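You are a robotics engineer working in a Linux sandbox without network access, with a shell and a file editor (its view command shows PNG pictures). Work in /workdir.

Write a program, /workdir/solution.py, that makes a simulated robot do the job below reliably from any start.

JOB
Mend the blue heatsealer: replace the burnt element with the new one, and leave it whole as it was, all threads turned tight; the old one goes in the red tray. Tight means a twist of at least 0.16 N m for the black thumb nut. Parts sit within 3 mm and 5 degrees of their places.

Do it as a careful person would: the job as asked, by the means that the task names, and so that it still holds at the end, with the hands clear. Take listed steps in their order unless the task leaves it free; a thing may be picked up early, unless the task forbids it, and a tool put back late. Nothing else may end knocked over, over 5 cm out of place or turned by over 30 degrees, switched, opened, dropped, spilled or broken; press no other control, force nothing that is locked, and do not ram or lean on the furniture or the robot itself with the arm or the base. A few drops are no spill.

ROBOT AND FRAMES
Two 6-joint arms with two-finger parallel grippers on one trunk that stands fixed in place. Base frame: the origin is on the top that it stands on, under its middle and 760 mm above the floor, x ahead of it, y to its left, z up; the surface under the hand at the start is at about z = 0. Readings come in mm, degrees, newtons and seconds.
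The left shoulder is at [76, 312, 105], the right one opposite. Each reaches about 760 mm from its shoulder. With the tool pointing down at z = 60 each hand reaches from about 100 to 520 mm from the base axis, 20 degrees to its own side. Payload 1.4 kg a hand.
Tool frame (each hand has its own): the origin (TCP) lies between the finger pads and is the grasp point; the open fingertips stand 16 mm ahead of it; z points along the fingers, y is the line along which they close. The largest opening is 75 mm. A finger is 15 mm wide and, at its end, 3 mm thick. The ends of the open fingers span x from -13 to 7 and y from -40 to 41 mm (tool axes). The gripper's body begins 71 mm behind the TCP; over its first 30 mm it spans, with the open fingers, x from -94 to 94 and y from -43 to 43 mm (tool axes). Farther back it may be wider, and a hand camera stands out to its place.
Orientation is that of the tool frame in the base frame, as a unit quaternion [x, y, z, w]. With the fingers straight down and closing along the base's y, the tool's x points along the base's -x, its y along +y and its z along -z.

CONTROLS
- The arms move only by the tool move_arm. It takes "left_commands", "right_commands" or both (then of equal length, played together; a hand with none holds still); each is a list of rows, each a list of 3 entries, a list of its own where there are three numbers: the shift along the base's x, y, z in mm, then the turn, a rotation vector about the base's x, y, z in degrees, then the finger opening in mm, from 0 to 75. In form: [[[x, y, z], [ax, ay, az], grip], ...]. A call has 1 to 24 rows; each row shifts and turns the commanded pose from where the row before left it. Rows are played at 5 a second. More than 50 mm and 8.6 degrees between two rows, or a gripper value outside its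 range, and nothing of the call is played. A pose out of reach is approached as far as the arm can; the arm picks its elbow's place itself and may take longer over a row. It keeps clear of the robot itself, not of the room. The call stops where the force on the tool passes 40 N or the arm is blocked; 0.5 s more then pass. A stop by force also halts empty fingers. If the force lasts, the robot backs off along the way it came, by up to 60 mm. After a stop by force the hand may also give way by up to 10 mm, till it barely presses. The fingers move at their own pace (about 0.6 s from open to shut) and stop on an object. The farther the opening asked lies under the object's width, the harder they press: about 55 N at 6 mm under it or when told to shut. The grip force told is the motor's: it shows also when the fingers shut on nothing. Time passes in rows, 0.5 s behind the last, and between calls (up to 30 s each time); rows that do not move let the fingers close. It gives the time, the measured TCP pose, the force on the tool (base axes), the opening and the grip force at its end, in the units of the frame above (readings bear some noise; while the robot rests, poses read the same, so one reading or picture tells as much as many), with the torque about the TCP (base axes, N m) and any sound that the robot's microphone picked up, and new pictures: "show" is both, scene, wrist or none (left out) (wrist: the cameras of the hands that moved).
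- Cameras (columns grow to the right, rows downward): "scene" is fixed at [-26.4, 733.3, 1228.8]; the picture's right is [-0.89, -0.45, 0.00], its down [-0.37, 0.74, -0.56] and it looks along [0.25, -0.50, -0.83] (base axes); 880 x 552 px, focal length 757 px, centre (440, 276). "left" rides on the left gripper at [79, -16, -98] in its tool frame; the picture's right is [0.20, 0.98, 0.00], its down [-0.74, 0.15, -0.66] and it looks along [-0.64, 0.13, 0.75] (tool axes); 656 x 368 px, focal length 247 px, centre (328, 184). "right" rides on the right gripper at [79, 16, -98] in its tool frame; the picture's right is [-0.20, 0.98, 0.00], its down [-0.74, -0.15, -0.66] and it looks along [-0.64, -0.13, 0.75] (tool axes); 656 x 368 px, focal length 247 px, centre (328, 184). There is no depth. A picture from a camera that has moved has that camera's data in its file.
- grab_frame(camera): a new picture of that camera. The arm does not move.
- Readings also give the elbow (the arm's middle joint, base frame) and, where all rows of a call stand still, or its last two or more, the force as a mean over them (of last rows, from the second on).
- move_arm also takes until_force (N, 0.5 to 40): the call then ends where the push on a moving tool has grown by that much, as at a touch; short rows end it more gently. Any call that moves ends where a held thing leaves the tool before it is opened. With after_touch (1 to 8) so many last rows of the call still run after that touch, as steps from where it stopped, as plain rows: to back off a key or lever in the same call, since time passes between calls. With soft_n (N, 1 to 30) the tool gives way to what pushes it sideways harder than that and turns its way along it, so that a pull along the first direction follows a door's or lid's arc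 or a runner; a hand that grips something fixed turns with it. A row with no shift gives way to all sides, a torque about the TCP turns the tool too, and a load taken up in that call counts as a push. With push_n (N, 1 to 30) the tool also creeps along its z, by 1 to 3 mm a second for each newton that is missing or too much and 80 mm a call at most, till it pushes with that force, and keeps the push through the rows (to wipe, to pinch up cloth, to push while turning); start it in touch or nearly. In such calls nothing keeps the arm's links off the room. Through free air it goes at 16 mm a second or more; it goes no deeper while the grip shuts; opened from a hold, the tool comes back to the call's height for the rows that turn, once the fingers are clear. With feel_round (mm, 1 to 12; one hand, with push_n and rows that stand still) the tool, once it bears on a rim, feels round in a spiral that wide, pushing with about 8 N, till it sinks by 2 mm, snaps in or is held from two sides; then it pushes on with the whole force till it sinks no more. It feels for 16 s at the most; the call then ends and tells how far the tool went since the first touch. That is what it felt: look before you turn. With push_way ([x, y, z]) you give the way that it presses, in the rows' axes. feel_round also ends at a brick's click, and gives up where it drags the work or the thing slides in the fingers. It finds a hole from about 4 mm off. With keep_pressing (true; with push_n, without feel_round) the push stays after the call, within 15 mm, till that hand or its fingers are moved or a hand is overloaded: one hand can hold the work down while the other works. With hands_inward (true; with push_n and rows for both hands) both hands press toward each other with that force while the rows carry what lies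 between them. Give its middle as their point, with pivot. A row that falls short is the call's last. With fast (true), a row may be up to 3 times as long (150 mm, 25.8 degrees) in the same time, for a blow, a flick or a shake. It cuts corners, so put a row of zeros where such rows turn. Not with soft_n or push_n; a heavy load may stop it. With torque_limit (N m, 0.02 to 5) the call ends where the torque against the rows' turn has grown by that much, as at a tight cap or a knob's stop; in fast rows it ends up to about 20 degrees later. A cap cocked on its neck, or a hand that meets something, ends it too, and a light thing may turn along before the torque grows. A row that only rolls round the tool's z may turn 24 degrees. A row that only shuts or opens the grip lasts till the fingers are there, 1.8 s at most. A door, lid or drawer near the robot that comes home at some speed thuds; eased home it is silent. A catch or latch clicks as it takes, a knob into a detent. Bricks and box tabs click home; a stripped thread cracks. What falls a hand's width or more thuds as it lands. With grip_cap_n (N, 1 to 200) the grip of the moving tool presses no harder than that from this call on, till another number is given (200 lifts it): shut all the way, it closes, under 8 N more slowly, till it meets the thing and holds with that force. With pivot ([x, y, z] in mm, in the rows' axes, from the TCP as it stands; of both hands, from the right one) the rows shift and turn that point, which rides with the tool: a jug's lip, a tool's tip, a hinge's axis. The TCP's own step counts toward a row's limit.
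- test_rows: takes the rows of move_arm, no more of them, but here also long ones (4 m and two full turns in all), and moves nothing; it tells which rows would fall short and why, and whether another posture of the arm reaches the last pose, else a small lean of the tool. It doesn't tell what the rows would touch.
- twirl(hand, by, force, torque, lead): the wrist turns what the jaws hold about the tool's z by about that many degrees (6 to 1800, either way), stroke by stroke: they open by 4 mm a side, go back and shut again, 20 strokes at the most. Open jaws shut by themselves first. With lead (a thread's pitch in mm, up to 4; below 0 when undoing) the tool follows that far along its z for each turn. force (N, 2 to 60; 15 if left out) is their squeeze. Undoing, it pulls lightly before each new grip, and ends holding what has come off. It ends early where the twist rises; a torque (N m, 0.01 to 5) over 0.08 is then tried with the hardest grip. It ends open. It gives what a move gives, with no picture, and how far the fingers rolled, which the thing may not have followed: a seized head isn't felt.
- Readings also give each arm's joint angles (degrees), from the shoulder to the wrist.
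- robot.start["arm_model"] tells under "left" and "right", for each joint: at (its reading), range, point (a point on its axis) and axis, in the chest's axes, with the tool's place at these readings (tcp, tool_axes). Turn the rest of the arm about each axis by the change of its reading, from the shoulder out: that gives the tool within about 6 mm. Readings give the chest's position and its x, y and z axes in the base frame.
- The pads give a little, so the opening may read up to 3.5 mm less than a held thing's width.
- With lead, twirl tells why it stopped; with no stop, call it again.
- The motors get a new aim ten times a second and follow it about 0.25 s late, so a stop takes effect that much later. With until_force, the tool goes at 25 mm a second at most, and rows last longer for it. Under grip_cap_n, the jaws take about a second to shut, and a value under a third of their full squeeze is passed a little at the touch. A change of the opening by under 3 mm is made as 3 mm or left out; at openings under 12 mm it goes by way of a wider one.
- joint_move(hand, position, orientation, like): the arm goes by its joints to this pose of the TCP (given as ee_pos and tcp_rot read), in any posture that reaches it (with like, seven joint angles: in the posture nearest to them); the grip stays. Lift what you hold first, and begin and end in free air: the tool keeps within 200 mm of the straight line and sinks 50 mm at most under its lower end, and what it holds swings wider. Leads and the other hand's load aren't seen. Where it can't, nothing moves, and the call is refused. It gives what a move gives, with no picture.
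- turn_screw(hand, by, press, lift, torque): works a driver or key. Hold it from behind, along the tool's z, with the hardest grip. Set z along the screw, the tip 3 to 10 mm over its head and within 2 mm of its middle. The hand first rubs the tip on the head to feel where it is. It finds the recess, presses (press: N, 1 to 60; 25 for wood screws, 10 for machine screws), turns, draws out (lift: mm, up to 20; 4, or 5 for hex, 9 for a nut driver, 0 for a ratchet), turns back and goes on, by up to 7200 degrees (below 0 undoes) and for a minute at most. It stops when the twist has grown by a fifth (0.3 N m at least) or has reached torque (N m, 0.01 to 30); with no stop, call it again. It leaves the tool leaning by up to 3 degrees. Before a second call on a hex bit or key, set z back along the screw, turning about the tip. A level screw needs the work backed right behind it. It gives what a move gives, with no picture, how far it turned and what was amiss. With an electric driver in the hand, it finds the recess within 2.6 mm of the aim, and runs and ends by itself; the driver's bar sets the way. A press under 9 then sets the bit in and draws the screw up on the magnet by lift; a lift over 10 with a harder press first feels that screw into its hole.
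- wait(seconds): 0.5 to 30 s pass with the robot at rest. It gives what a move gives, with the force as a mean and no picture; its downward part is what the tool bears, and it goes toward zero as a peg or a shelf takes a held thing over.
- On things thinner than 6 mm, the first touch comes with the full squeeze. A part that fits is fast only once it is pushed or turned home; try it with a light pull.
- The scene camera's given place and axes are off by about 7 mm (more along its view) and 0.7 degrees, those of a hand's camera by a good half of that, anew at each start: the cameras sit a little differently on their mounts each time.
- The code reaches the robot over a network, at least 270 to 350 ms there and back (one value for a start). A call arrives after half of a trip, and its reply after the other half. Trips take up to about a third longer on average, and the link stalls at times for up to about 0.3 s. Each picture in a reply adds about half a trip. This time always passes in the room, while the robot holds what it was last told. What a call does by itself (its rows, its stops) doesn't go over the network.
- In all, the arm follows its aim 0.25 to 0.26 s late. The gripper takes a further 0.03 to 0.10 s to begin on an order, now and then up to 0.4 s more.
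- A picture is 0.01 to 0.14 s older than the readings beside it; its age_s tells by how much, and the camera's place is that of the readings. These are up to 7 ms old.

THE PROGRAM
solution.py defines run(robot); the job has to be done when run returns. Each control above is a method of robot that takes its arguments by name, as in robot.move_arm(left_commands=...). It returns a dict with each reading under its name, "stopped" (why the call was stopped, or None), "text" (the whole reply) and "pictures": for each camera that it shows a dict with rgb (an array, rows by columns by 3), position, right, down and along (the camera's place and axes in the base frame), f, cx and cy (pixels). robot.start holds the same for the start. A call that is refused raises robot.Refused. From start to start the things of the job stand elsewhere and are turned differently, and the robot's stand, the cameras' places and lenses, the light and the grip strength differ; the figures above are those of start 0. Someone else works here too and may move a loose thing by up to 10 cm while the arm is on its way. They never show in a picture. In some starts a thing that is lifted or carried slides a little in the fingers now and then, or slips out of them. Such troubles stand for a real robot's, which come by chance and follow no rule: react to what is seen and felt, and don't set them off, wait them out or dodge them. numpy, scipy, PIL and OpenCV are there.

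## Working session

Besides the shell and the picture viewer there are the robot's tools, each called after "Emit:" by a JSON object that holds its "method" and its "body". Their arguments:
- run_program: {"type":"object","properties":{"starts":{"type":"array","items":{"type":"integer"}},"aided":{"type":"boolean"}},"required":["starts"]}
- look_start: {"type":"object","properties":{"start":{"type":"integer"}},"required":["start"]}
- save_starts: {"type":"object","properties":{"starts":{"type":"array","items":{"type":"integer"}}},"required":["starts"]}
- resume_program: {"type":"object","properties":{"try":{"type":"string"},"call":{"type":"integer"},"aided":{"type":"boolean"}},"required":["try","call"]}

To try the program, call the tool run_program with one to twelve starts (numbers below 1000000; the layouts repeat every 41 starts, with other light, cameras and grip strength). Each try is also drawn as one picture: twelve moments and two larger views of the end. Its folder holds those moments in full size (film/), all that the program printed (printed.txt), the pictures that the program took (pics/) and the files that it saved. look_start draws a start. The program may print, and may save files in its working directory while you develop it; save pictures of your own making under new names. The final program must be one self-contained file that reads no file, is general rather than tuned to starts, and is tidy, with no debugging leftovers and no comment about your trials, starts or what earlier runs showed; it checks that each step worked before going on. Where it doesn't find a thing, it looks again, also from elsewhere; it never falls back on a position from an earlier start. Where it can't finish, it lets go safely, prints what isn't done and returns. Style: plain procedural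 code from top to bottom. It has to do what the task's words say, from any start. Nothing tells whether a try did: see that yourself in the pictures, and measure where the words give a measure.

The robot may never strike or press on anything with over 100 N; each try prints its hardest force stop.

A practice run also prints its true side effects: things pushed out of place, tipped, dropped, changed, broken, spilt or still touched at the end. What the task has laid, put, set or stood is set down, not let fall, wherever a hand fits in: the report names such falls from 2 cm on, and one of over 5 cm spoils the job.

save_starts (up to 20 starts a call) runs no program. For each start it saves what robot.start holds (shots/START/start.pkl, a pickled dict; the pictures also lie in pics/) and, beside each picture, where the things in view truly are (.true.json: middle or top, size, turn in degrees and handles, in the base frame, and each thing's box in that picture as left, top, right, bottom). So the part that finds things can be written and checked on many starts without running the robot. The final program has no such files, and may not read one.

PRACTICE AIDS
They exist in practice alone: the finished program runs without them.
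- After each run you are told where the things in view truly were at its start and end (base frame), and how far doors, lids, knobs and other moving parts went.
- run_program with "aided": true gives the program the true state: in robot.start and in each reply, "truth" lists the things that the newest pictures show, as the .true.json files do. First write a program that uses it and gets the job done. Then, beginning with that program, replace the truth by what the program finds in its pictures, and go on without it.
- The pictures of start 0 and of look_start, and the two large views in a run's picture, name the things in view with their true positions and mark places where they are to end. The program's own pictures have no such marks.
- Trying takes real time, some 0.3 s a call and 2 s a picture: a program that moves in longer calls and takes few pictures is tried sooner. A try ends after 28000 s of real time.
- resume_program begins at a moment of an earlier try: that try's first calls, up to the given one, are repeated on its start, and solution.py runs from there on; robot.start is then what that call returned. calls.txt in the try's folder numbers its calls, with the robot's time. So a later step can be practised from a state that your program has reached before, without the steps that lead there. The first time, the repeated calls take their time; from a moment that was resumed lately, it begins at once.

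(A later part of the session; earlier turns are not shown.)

View /workdir/v/a.png

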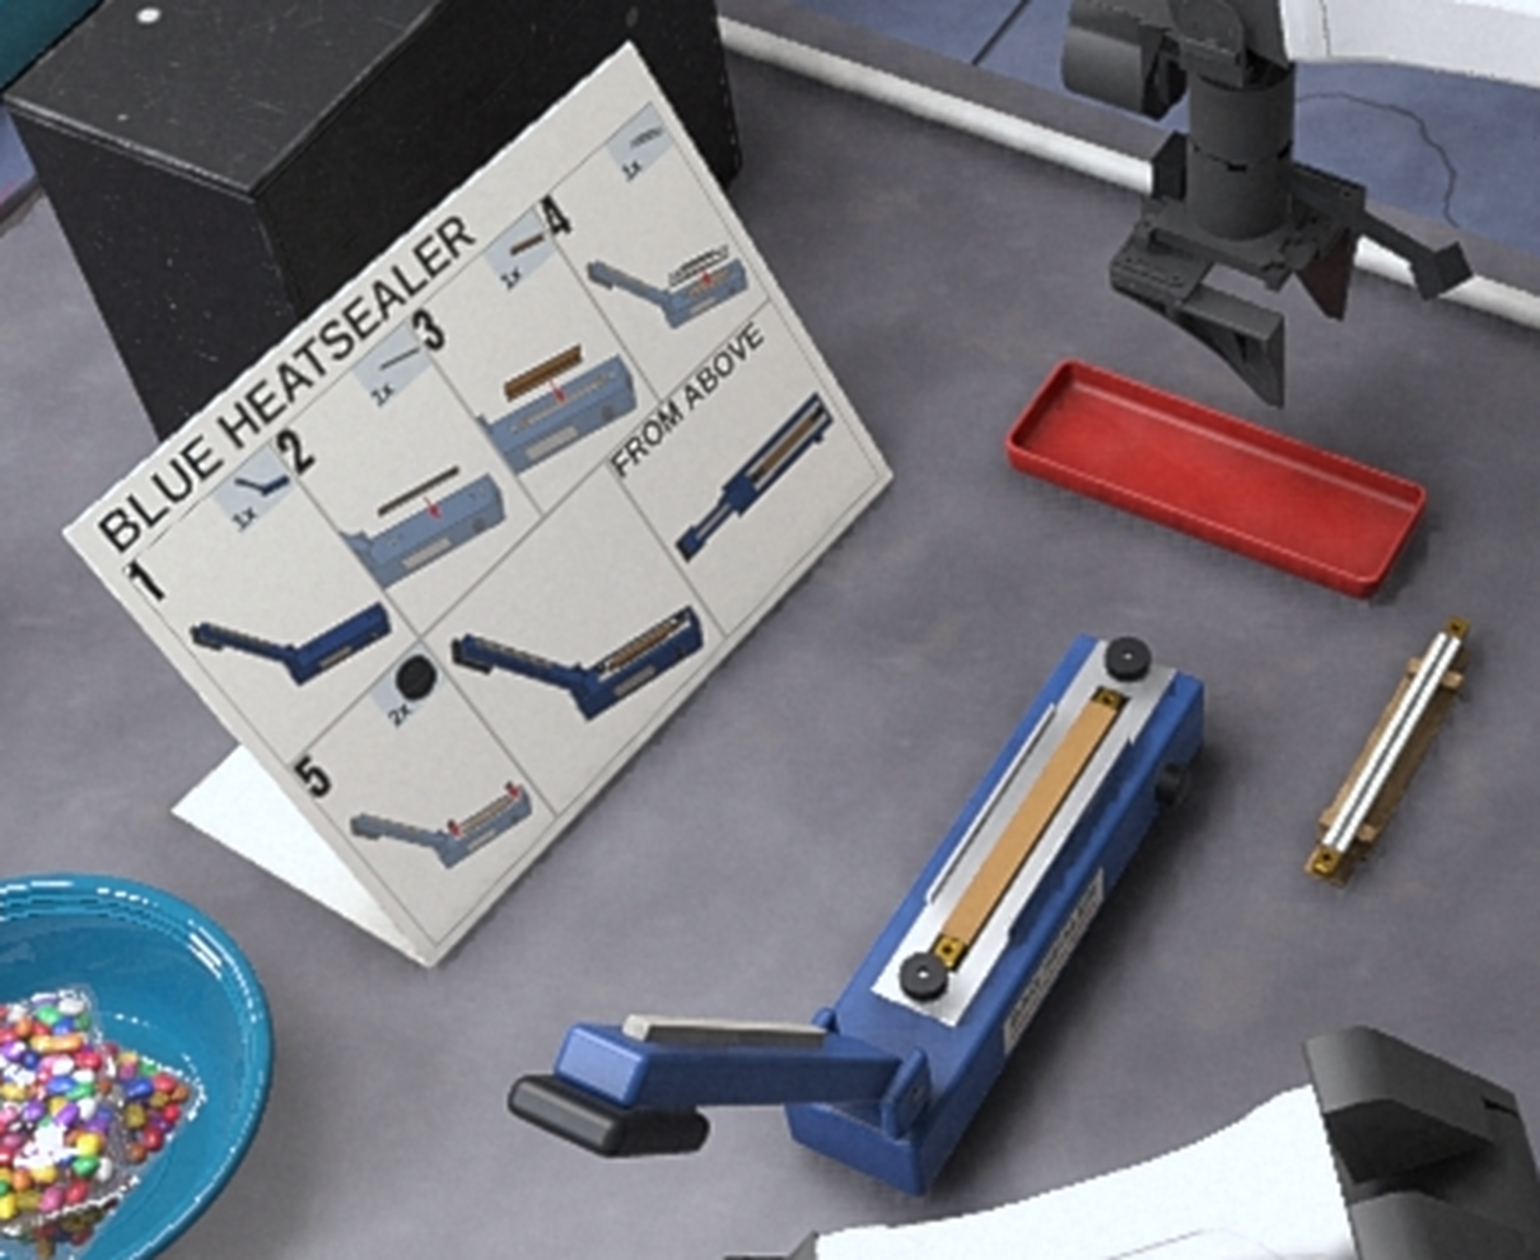

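View /workdir/v/b.png

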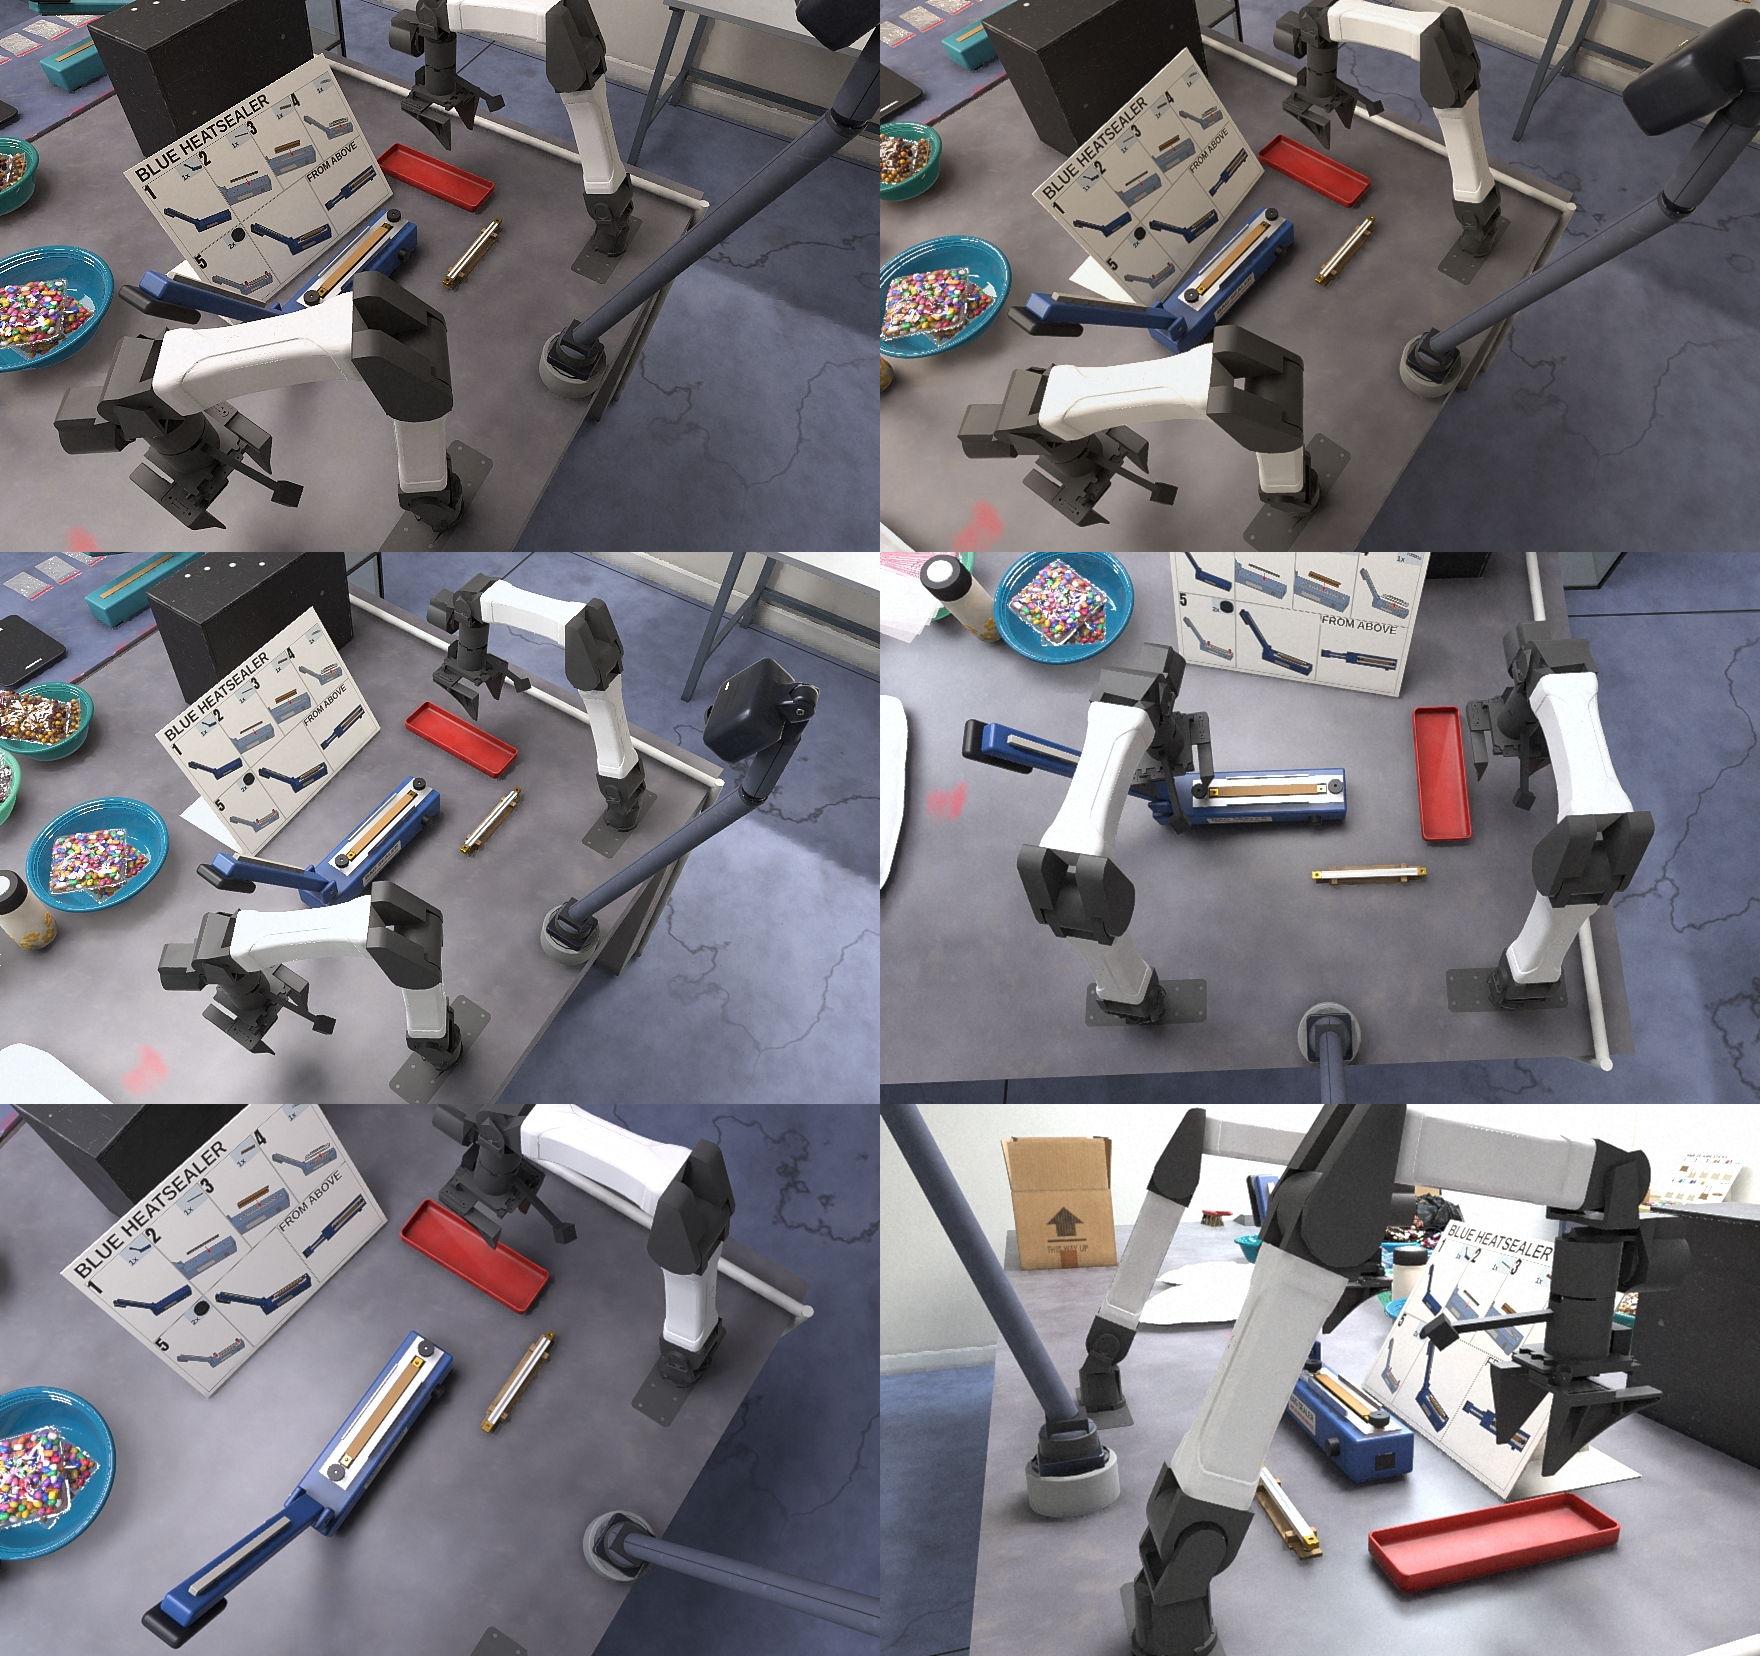

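```bash
cd /workdir; cat > tt.py <<'E'
import json,pickle,numpy as np,sys
for s in range(40):
    t=json.load(open(f'shots/{s}/pics/000_scene.true.json'))['things']
    d=pickle.load(open(f'shots/{s}/start.pkl','rb'))
    g={x['name']:x for x in t}
    f=lambda n:(g[n]['centre'][:2],g[n]['yaw']) if n in g else None
    print(s,'L',np.round(d['left_ee_pos']),'R',np.round(d['right_ee_pos']),'cam',np.round(d['pictures']['scene']['position']),'fr',f('clamp frame'),'el',f('element'),'tr',f('red tray'),'lf',f('leaflet'), g['blue heatsealer']['size'])
E
python3 tt.py
```

```text
0 L [234. 456. 122.] R [ 396. -296.  124.] cam [ -26.  733. 1229.] fr ([400.0, 38.0], -90.0) el ([260.0, -130.0], -90.0) tr ([440.0, -270.0], 0.0) lf None [497.0, 92.0, 334.0]
1 L [238. 458. 128.] R [ 397. -296.  124.] cam [-108.  583.  886.] fr ([400.0, 38.0], -90.0) el ([260.0, -130.0], -90.0) tr ([440.0, -270.0], 0.0) lf ([594.0, 18.0], -94.0) [497.0, 92.0, 334.0]
2 L [237. 458. 121.] R [ 397. -296.  124.] cam [-96. 480. 959.] fr ([400.0, 38.0], -90.0) el ([260.0, -130.0], -90.0) tr ([440.0, -270.0], 0.0) lf ([594.0, 11.0], -82.0) [497.0, 92.0, 334.0]
3 L [238. 459. 122.] R [ 396. -296.  124.] cam [-206.  651. 1222.] fr ([400.0, 38.0], -90.0) el ([260.0, -130.0], -90.0) tr ([440.0, -270.0], 0.0) lf ([687.0, 21.0], -87.0) [497.0, 92.0, 334.0]
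4 L [387. 221. 129.] R [ 398. -295.  124.] cam [ 106.    9. 1018.] fr ([400.0, 88.0], -90.0) el ([260.0, -80.0], -90.0) tr ([440.0, -220.0], 0.0) lf ([732.0, 31.0], -102.0) [497.0, 92.0, 334.0]
5 L [238. 459. 128.] R [ 398. -296.  129.] cam [ 193.  178. 1103.] fr ([400.0, 38.0], -90.0) el ([260.0, -130.0], -90.0) tr ([440.0, -270.0], 0.0) lf ([722.0, -49.0], -98.0) [497.0, 92.0, 334.0]
6 L [388. 222. 126.] R [ 397. -296.  124.] cam [ -22. -844.  405.] fr ([350.0, 38.0], -90.0) el ([210.0, -130.0], -90.0) tr ([390.0, -270.0], 0.0) lf ([554.0, 16.0], -91.0) [497.0, 92.0, 334.0]
7 L [237. 458. 121.] R [ 397. -296.  124.] cam [ 42. 581. 960.] fr ([400.0, 38.0], -90.0) el ([260.0, -130.0], -90.0) tr ([440.0, -270.0], 0.0) lf ([642.0, 30.0], -94.0) [497.0, 92.0, 334.0]
8 L [396. 298. 138.] R [ 397. -296.  124.] cam [-91. 446. 899.] fr ([350.0, -62.0], -90.0) el ([210.0, -230.0], -90.0) tr ([390.0, -370.0], 0.0) lf ([542.0, -80.0], -97.0) [497.0, 92.0, 334.0]
9 L [398. 297. 141.] R [ 397. -296.  124.] cam [-58. 461. 877.] fr ([350.0, -62.0], -90.0) el ([210.0, -230.0], -90.0) tr ([390.0, -370.0], 0.0) lf ([647.0, -144.0], -93.0) [497.0, 92.0, 334.0]
10 L [238. 458. 128.] R [ 396. -296.  124.] cam [126. 714. 818.] fr ([400.0, 38.0], -90.0) el ([260.0, -130.0], -90.0) tr ([440.0, -270.0], 0.0) lf ([727.0, -52.0], -103.0) [497.0, 92.0, 334.0]
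11 L [237. 458. 130.] R [ 397. -296.  124.] cam [  68.   98. 1085.] fr ([400.0, 38.0], -90.0) el ([260.0, -130.0], -90.0) tr ([440.0, -270.0], 0.0) lf ([684.0, 20.0], -77.0) [497.0, 92.0, 334.0]
12 L [237. 458. 122.] R [ 397. -296.  125.] cam [-170.  641. 1246.] fr ([400.0, 38.0], -90.0) el ([260.0, -130.0], -90.0) tr ([440.0, -270.0], 0.0) lf ([695.0, 24.0], -96.0) [497.0, 92.0, 334.0]
13 L [388. 217. 114.] R [ 398. -295.  125.] cam [-435. -648.  937.] fr ([350.0, 38.0], -90.0) el ([210.0, -130.0], -90.0) tr ([390.0, -270.0], 0.0) lf ([687.0, -6.0], -100.0) [497.0, 92.0, 334.0]
14 L [237. 458. 125.] R [ 393. -296.  125.] cam [139. 680. 882.] fr ([400.0, 38.0], -90.0) el ([260.0, -130.0], -90.0) tr ([440.0, -270.0], 0.0) lf ([710.0, -30.0], -91.0) [497.0, 92.0, 334.0]
15 L [237. 459. 126.] R [ 399. -295.  124.] cam [-53. 530. 932.] fr ([400.0, 38.0], -90.0) el ([260.0, -130.0], -90.0) tr ([440.0, -270.0], 0.0) lf ([687.0, 15.0], -87.0) [497.0, 92.0, 334.0]
16 L [387. 221. 138.] R [ 396. -296.  129.] cam [-345. -638. 1036.] fr ([350.0, 38.0], -90.0) el ([210.0, -130.0], -90.0) tr ([390.0, -270.0], 0.0) lf ([620.0, 21.0], -105.0) [497.0, 92.0, 334.0]
17 L [235. 455. 122.] R [ 398. -296.  124.] cam [  82.  212. 1083.] fr ([400.0, 38.0], -90.0) el ([260.0, -130.0], -90.0) tr ([440.0, -270.0], 0.0) lf ([729.0, -45.0], -91.0) [497.0, 92.0, 334.0]
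18 L [388. 221. 126.] R [ 396. -296.  125.] cam [161. 436. 896.] fr ([350.0, -12.0], -90.0) el ([210.0, -180.0], -90.0) tr ([390.0, -320.0], 0.0) lf ([644.0, -76.0], -94.0) [497.0, 92.0, 334.0]
19 L [238. 458. 115.] R [ 398. -295.  133.] cam [ 157.   73. 1111.] fr ([400.0, 38.0], -90.0) el ([260.0, -130.0], -90.0) tr ([440.0, -270.0], 0.0) lf ([719.0, -68.0], -93.0) [497.0, 92.0, 334.0]
20 L [237. 458. 121.] R [ 397. -296.  124.] cam [ 59. 559. 943.] fr ([400.0, 38.0], -90.0) el ([260.0, -130.0], -90.0) tr ([440.0, -270.0], 0.0) lf ([728.0, -58.0], -93.0) [497.0, 92.0, 334.0]
21 L [237. 459. 121.] R [ 397. -296.  133.] cam [ 20. 630. 909.] fr ([400.0, 38.0], -90.0) el ([260.0, -130.0], -90.0) tr ([440.0, -270.0], 0.0) lf ([627.0, 9.0], -87.0) [497.0, 92.0, 334.0]
22 L [396. 296. 126.] R [ 396. -296.  125.] cam [  66.   10. 1008.] fr ([350.0, 88.0], -90.0) el ([210.0, -80.0], -90.0) tr ([390.0, -220.0], 0.0) lf ([681.0, 31.0], -89.0) [497.0, 92.0, 334.0]
23 L [237. 458. 121.] R [ 397. -296.  125.] cam [-180.  839.  460.] fr ([400.0, 38.0], -90.0) el ([260.0, -130.0], -90.0) tr ([440.0, -270.0], 0.0) lf ([657.0, 18.0], -80.0) [497.0, 92.0, 334.0]
24 L [387. 221. 128.] R [ 397. -296.  125.] cam [-413. -632.  946.] fr ([400.0, 88.0], -90.0) el ([260.0, -80.0], -90.0) tr ([440.0, -220.0], 0.0) lf ([649.0, 60.0], -97.0) [497.0, 92.0, 334.0]
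25 L [387. 221. 127.] R [ 396. -296.  125.] cam [184. 454. 848.] fr ([400.0, 88.0], -90.0) el ([260.0, -80.0], -90.0) tr ([440.0, -220.0], 0.0) lf ([723.0, 34.0], -86.0) [497.0, 92.0, 334.0]
26 L [236. 458. 121.] R [ 397. -296.  124.] cam [154. 834. 748.] fr ([400.0, 38.0], -90.0) el ([260.0, -130.0], -90.0) tr ([440.0, -270.0], 0.0) lf ([659.0, 20.0], -96.0) [497.0, 92.0, 334.0]
27 L [388. 219. 135.] R [ 397. -296.  124.] cam [-57. 321. 890.] fr ([350.0, -12.0], -90.0) el ([210.0, -180.0], -90.0) tr ([390.0, -320.0], 0.0) lf ([672.0, -44.0], -91.0) [497.0, 92.0, 334.0]
28 L [238. 459. 122.] R [ 398. -295.  124.] cam [ -66.  278. 1421.] fr ([400.0, 38.0], -90.0) el ([260.0, -130.0], -90.0) tr ([440.0, -270.0], 0.0) lf ([664.0, 5.0], -90.0) [497.0, 92.0, 334.0]
29 L [396. 299. 120.] R [ 398. -296.  124.] cam [-393. -680.  923.] fr ([350.0, 88.0], -90.0) el ([210.0, -80.0], -90.0) tr ([390.0, -220.0], 0.0) lf ([664.0, 61.0], -92.0) [497.0, 92.0, 334.0]
30 L [388. 220. 124.] R [ 398. -296.  124.] cam [  -7. -666. 1135.] fr ([400.0, 88.0], -90.0) el ([260.0, -80.0], -90.0) tr ([440.0, -220.0], 0.0) lf ([706.0, 49.0], -85.0) [497.0, 92.0, 334.0]
31 L [234. 455. 123.] R [ 398. -296.  124.] cam [-56. 596. 897.] fr ([400.0, 38.0], -90.0) el ([260.0, -130.0], -90.0) tr ([440.0, -270.0], 0.0) lf ([670.0, 18.0], -82.0) [497.0, 92.0, 334.0]
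32 L [237. 459. 120.] R [ 398. -295.  124.] cam [-95. -19. 619.] fr ([400.0, 38.0], -90.0) el ([260.0, -130.0], -90.0) tr ([440.0, -270.0], 0.0) lf ([621.0, 32.0], -93.0) [497.0, 92.0, 334.0]
33 L [388. 218. 126.] R [ 393. -296.  126.] cam [-219. -331.  818.] fr ([350.0, 38.0], -90.0) el ([210.0, -130.0], -90.0) tr ([390.0, -270.0], 0.0) lf ([679.0, 0.0], -104.0) [497.0, 92.0, 334.0]
34 L [238. 459. 121.] R [ 399. -295.  124.] cam [ 194.  848. 1206.] fr ([400.0, 38.0], -90.0) el ([260.0, -130.0], -90.0) tr ([440.0, -270.0], 0.0) lf ([668.0, 19.0], -104.0) [497.0, 92.0, 334.0]
35 L [238. 458. 121.] R [ 397. -296.  125.] cam [-48. 642. 860.] fr ([400.0, 38.0], -90.0) el ([260.0, -130.0], -90.0) tr ([440.0, -270.0], 0.0) lf ([676.0, 21.0], -95.0) [497.0, 92.0, 334.0]
36 L [388. 221. 123.] R [ 397. -296.  125.] cam [ -31.   68. 1023.] fr ([350.0, -12.0], -90.0) el ([210.0, -180.0], -90.0) tr ([390.0, -320.0], 0.0) lf ([577.0, -35.0], -96.0) [497.0, 92.0, 334.0]
37 L [237. 458. 121.] R [ 397. -296.  124.] cam [   5.  230. 1078.] fr ([400.0, 38.0], -90.0) el ([260.0, -130.0], -90.0) tr ([440.0, -270.0], 0.0) lf ([681.0, -13.0], -89.0) [497.0, 92.0, 334.0]
38 L [237. 458. 122.] R [ 392. -296.  126.] cam [-73. 558. 890.] fr ([400.0, 38.0], -90.0) el ([260.0, -130.0], -90.0) tr ([440.0, -270.0], 0.0) lf ([707.0, -93.0], -96.0) [497.0, 92.0, 334.0]
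39 L [237. 458. 128.] R [ 399. -295.  124.] cam [ -44.  202. 1071.] fr ([400.0, 38.0], -90.0) el ([260.0, -130.0], -90.0) tr ([440.0, -270.0], 0.0) lf ([655.0, 19.0], -89.0) [497.0, 92.0, 334.0]
```

```bash
cd /workdir; python3 -c "
from PIL import Image
W=Image.new('RGB',(880*2,552*3))
for i,s in enumerate([13,22,23,32,33,30]):
    W.paste(Image.open(f'shots/{s}/pics/000_scene.png'),((i%2)*880,(i//2)*552))
W.save('v/b.png')
W=Image.new('RGB',(656*3,368*3))
for i,s in enumerate([4,6,13,18,22,25,27,29,36]):
    W.paste(Image.open(f'shots/{s}/pics/000_left.png'),((i%3)*656,(i//3)*368))
W.save('v/a.png')
"
```

```text
(no output)
```

View /workdir/v/b.png

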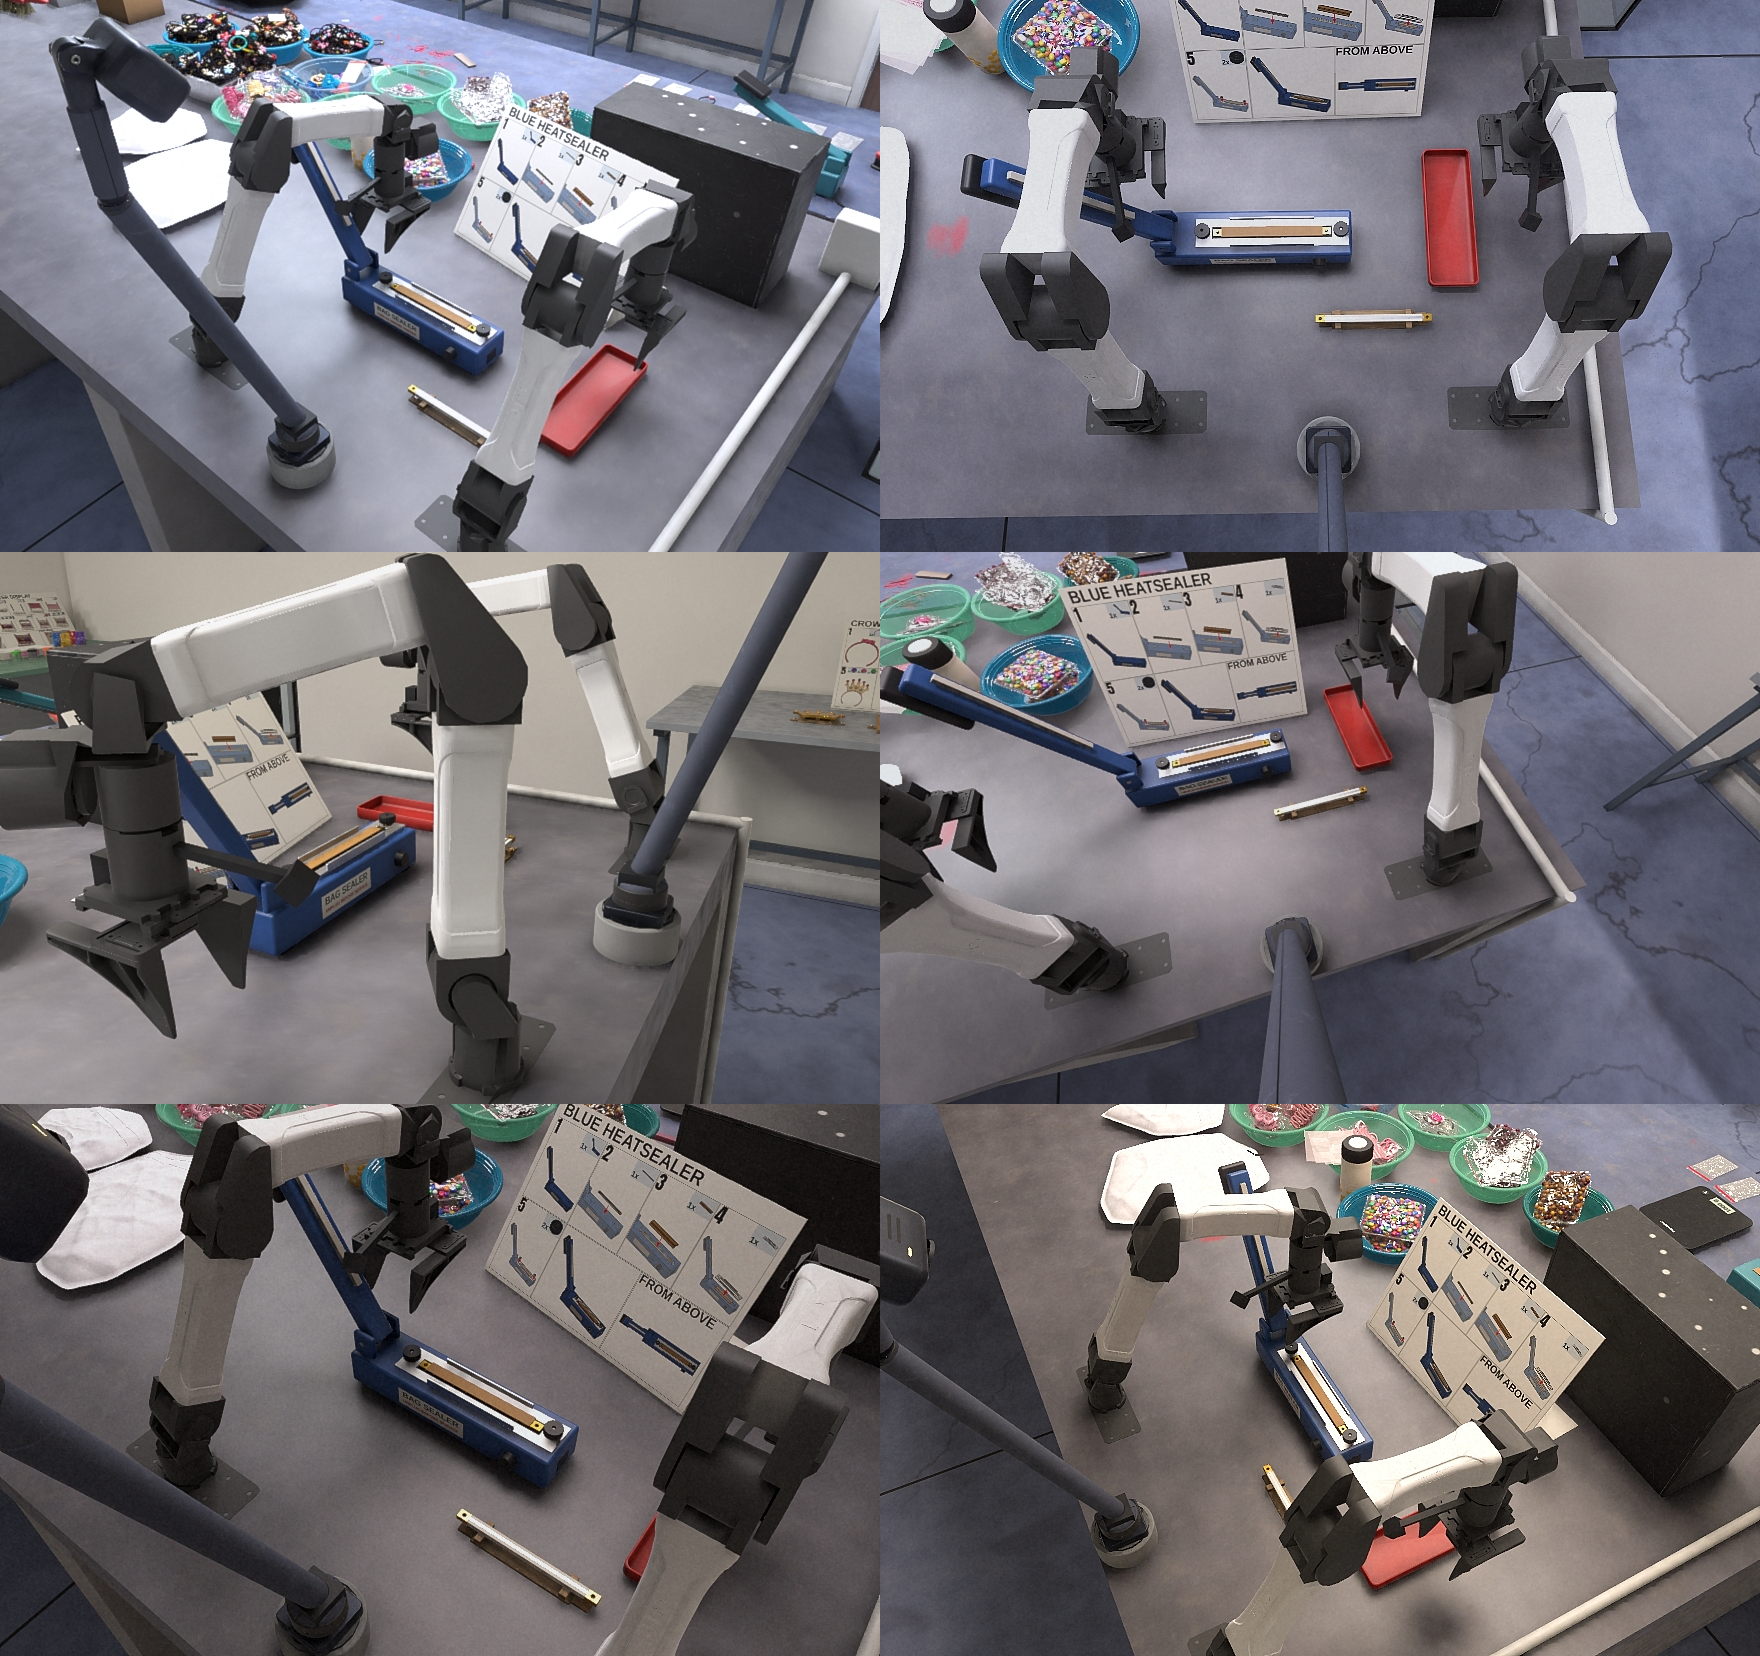

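View /workdir/v/a.png

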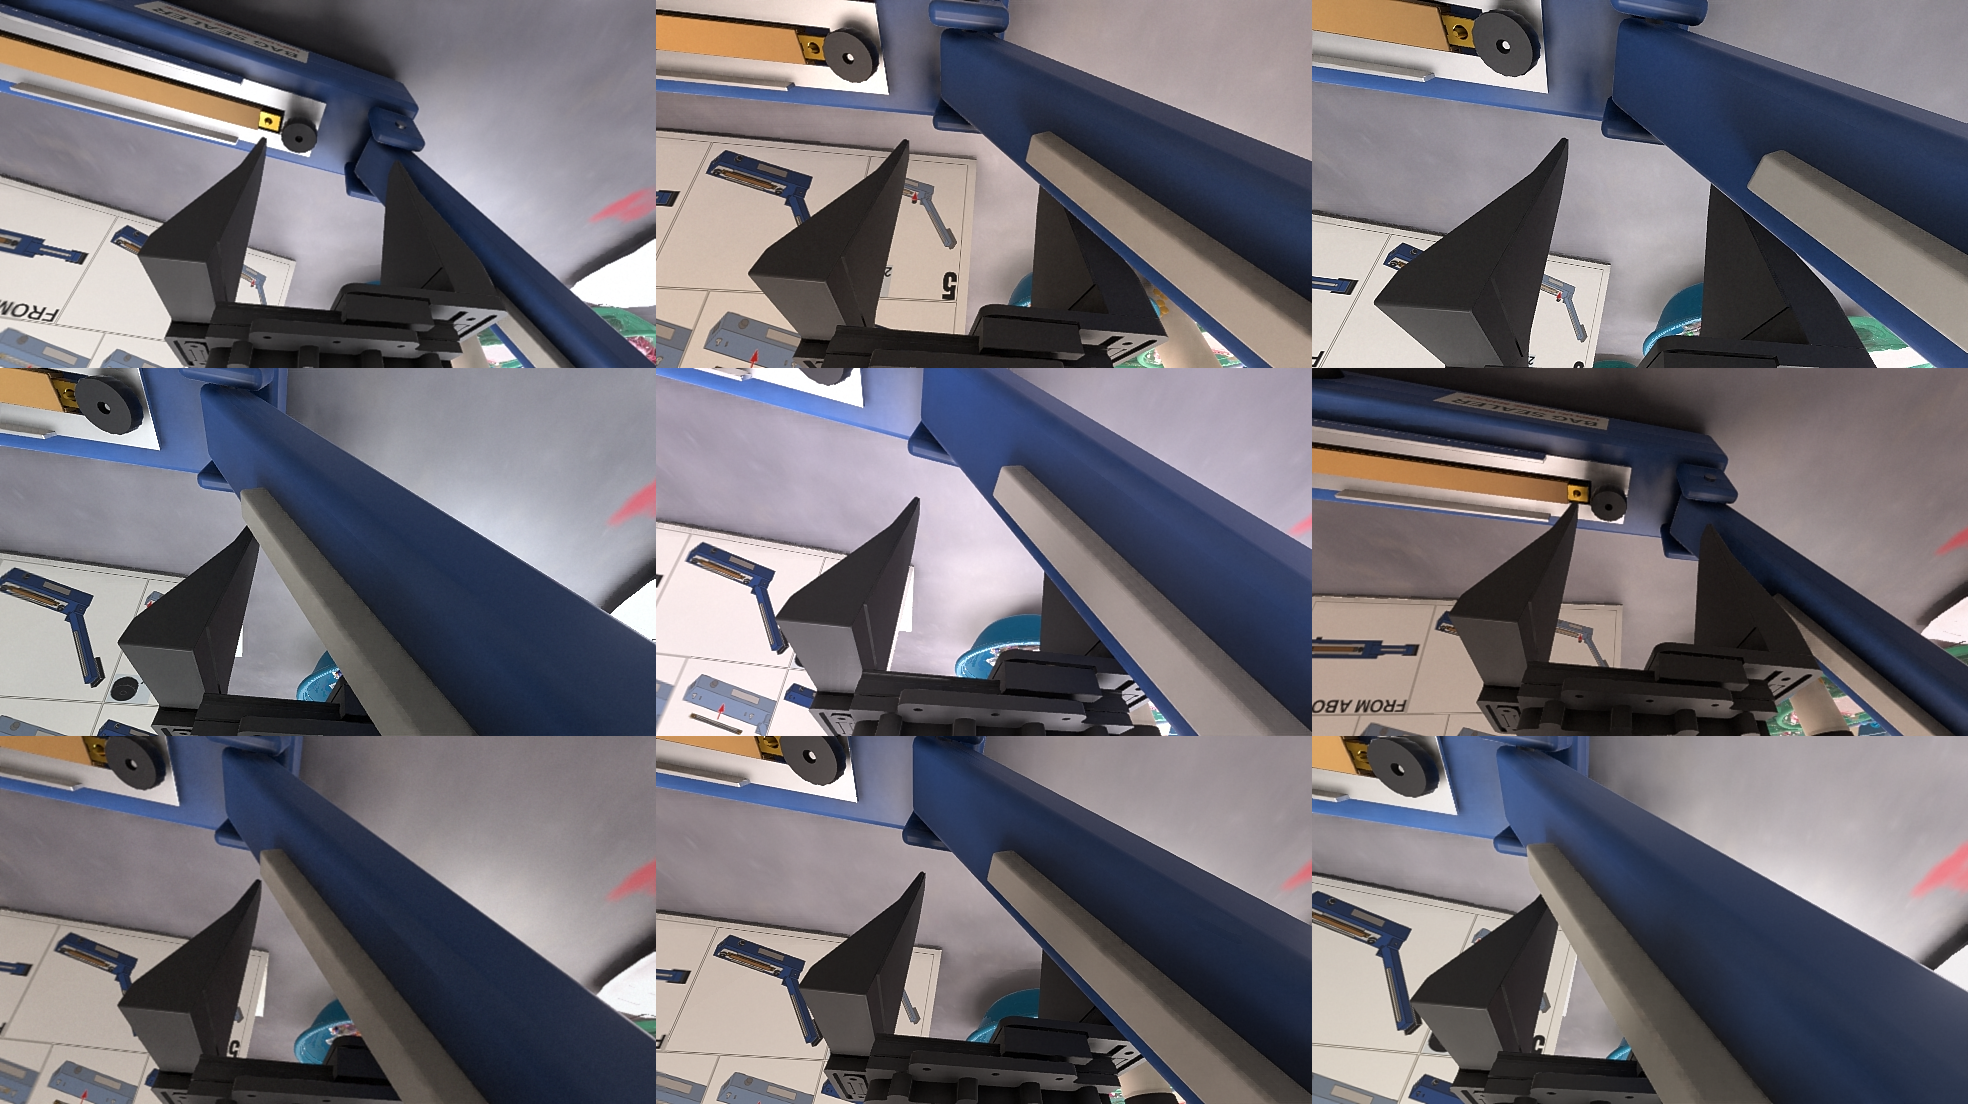

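```bash
cd /workdir; cat > solution.py <<'E'
import os, pickle, numpy as np
from scipy.spatial.transform import Rotation as Rot
LOG=[]
def Rdown(yaw):
    return Rot.from_euler('z',yaw,degrees=True).as_matrix()@np.diag([-1.,1,-1])
def run(robot):
    print(os.getcwd(), os.listdir('.'))
    st={'r':robot.start}
    def pose(h):
        r=st['r']; return np.array(r[h+'_ee_pos']), Rot.from_quat(r[h+'_tcp_rot']).as_matrix()
    def go(h,p,R,grip=75,show=None,step=40):
        p0,R0=pose(h)
        d=np.array(p)-p0; w=Rot.from_matrix(R@R0.T).as_rotvec(degrees=True)
        n=int(max(1,np.ceil(np.linalg.norm(d)/step),np.ceil(np.linalg.norm(w)/8)))
        rows=[[list(d/n),list(w/n),grip]]*n
        kw={h+'_commands':rows}
        if show: kw['show']=show
        r=robot.move_arm(**kw); st['r']=r; LOG.append(r)
        p1,R1=pose(h)
        print(h,'cmd',np.round(d,1),np.round(w,1),'err',np.round(p1-p,1),np.round(Rot.from_matrix(R1@R.T).as_rotvec(degrees=True),2),r[h+'_contact_force'],r['stopped'],r['time'])
        return r
    def shot(h):
        r=robot.grab_frame(camera=h); LOG.append(r); return r
    r=go('right',[396,-295,200],Rdown(0))
    print(r['text'])
    go('right',[400,-76,160],Rdown(0))
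    go('right',[400,-76,160],Rdown(0))
    go('right',[400,-76,160],Rdown(0))
    r=shot('right'); print(r['text']); print(r.keys())
    go('right',[400,-76,110],Rdown(0))
    shot('right')
    go('right',[400,-20,110],Rdown(0))
    shot('right')
    go('right',[400,-50,110],Rdown(90))
    shot('right')
    go('right',[400,30,110],Rdown(90))
    shot('right')
    go('right',[400,-100,150],Rdown(45))
    go('right',[270,-130,120],Rdown(0))
    shot('right')
    go('right',[260,-200,50],Rdown(0))
    shot('right')
    go('right',[260,-180,50],Rdown(90))
    shot('right')
    go('right',[260,-180,150],Rdown(45))
    for i in range(4):
        r=robot.move_arm(right_commands=[[[0,0,0],[0,0,0],75]]); print(r['right_ee_pos'],r['time'])
    for i in range(12):
        r=robot.move_arm(right_commands=[[[1,0,0],[0,0,0],75]]); print(r['right_ee_pos'],r['right_joint angles'],r['time'])
    for i in range(12):
        r=robot.move_arm(right_commands=[[[-1,0,0],[0,0,0],75]]); print(r['right_ee_pos'],r['right_joint angles'],r['time'])
    pickle.dump(LOG,open('log.pkl','wb'))
E
```

```text
(no output)
```

Emit:
{"method": "run_program", "body": {"starts": [0], "aided": true}}

```text
start 0: the program ran to its end; ended at 54 s after 49 calls; force stops 0; side effects: none; picture: runs/003_start0/film.png
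truly, at the start (base frame, mm): element middle [260.0, -130.0, 18.0], turned -90.0 degrees; brown element cover middle [400.0, 38.0, 65.0], turned -90.0 degrees; clamp frame middle [400.0, 38.0, 68.0], turned -90.0 degrees; black thumb nut middle [400.0, 152.0, 73.0], turned -90.0 degrees; black thumb nut middle [400.0, -76.0, 73.0], turned -90.0 degrees; burnt element middle [400.0, 38.0, 64.0], turned -90.0 degrees; scrap tray top [440.0, -270.0, 4.0], turned 0.0 degrees; red tray middle [440.0, -270.0, 11.0], turned 0.0 degrees; blue heatsealer middle [394.0, 154.0, 167.0], turned -90.0 degrees; filled white mailer middle [427.0, 841.0, 23.0], turned 90.0 degrees
truly, at the end (base frame, mm): element middle [260.0, -130.0, 18.0], turned -90.0 degrees; brown element cover middle [400.0, 38.0, 65.0], turned -90.0 degrees; clamp frame middle [400.0, 38.0, 68.0], turned -90.0 degrees; black thumb nut middle [400.0, 152.0, 73.0], turned -90.0 degrees; black thumb nut middle [400.0, -76.0, 73.0], turned -90.0 degrees; burnt element middle [400.0, 38.0, 64.0], turned -90.0 degrees; scrap tray top [440.0, -270.0, 4.0], turned 0.0 degrees; red tray middle [440.0, -270.0, 11.0], turned 0.0 degrees; blue heatsealer middle [394.0, 154.0, 167.0], turned -90.0 degrees; filled white mailer middle [427.0, 841.0, 23.0], turned 90.0 degrees

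right cmd [  1.4 101.1   1.9] [-0.5  0.5 72.1] err [ -2.5 -95.4  -1.9] [  0.86  -0.86 -68.1 ] [0.0, -0.7, 0.5] None 12.0
right cmd [  2.5 -34.6  41.9] [-0.4  1.1 23.1] err [ -1.   30.1 -42.4] [  0.35  -0.85 -19.12] [1.5, 1.0, 0.3] None 13.7
right cmd [-129.   -60.1   12.4] [  0.    0.9 -25.9] err [ 1.6 -1.2  2.8] [-0.34  0.    0.92] [0.5, 0.4, 1.0] None 15.3
right cmd [-11.6 -68.8 -72.8] [ 0.3  0.  -0.9] err [-1.8  0.2  0.4] [-0.34  0.11 -0.46] [0.7, 0.0, -0.6] None 17.3
right cmd [ 1.8 19.8 -0.4] [ 0.4  0.2 90.5] err [ 0.9  1.3 -0.6] [ 0.16  0.49 -0.65] [0.3, 1.1, 0.1] None 21.1
right cmd [ -0.9  -1.3 100.6] [ -0.3  -0.4 -44.4] err [-2.4  0.9  0.3] [ 0.3  -0.12  1.67] [-0.1, -0.9, -1.0] None 23.7
[257.9, -179.4, 150.3] 24.8
[258.0, -179.4, 150.4] 25.8
[258.0, -179.4, 150.4] 26.9
[258.1, -179.4, 150.4] 28.0
[258.4, -179.6, 150.4] [33.5, 0.5, 0.0, 98.3, 80.9, 89.8, -12.8] 29.1
[259.1, -179.7, 150.4] [33.4, 0.6, 0.0, 98.2, 80.9, 89.8, -12.8] 30.1
[260.0, -179.5, 150.6] [33.4, 0.8, 0.0, 98.0, 80.9, 89.8, -12.9] 31.2
[260.8, -179.3, 150.3] [33.3, 1.0, 0.0, 97.8, 80.9, 89.8, -12.9] 32.3
[261.5, -179.0, 150.3] [33.3, 1.2, 0.0, 97.6, 80.9, 89.8, -12.9] 33.4
[262.5, -179.4, 150.2] [33.0, 1.3, 0.0, 97.5, 80.9, 89.8, -12.9] 34.5
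[263.9, -179.6, 150.4] [32.8, 1.5, 0.0, 97.3, 80.9, 89.8, -13.1] 35.6
[264.9, -179.2, 150.5] [32.8, 1.7, 0.0, 97.0, 81.0, 89.8, -13.1] 36.7
[265.4, -178.7, 150.8] [32.8, 1.9, 0.0, 96.8, 81.0, 89.8, -13.1] 37.7
[266.7, -179.2, 150.4] [32.6, 2.1, 0.0, 96.7, 81.0, 89.8, -13.3] 38.9
[267.9, -180.4, 150.7] [32.2, 2.1, 0.0, 96.6, 81.0, 89.8, -13.5] 40.0
[268.3, -180.0, 150.6] [32.2, 2.2, 0.0, 96.4, 81.0, 89.8, -13.5] 41.0
[268.1, -180.1, 150.7] [32.2, 2.3, 0.0, 96.4, 81.1, 89.8, -13.5] 42.1
[267.9, -179.9, 150.7] [32.3, 2.2, 0.0, 96.4, 81.1, 89.8, -13.5] 43.2
[268.0, -179.8, 150.8] [32.3, 2.2, 0.0, 96.4, 81.1, 89.8, -13.5] 44.2
[267.9, -179.6, 150.7] [32.3, 2.2, 0.0, 96.4, 81.0, 89.8, -13.5] 45.3
[267.8, -179.5, 150.7] [32.4, 2.2, 0.0, 96.4, 81.0, 89.8, -13.5] 46.4
[267.7, -179.5, 150.8] [32.4, 2.2, 0.0, 96.4, 81.1, 89.8, -13.5] 47.5
[267.4, -179.2, 150.8] [32.5, 2.2, 0.0, 96.5, 81.1, 89.8, -13.4] 48.5
[266.6, -179.1, 151.2] [32.6, 2.0, 0.0, 96.6, 81.1, 89.8, -13.4] 49.6
[265.3, -179.6, 150.6] [32.7, 1.8, 0.0, 96.9, 81.1, 89.8, -13.3] 50.6
[264.4, -179.6, 151.0] [32.8, 1.5, 0.0, 97.1, 81.1, 89.8, -13.3] 51.7
[262.9, -180.2, 150.5] [32.9, 1.3, 0.0, 97.4, 81.1, 89.8, -13.2] 52.8
[262.0, -179.1, 150.8] [33.1, 1.3, 0.0, 97.4, 81.1, 89.8, -12.9] 53.8
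```

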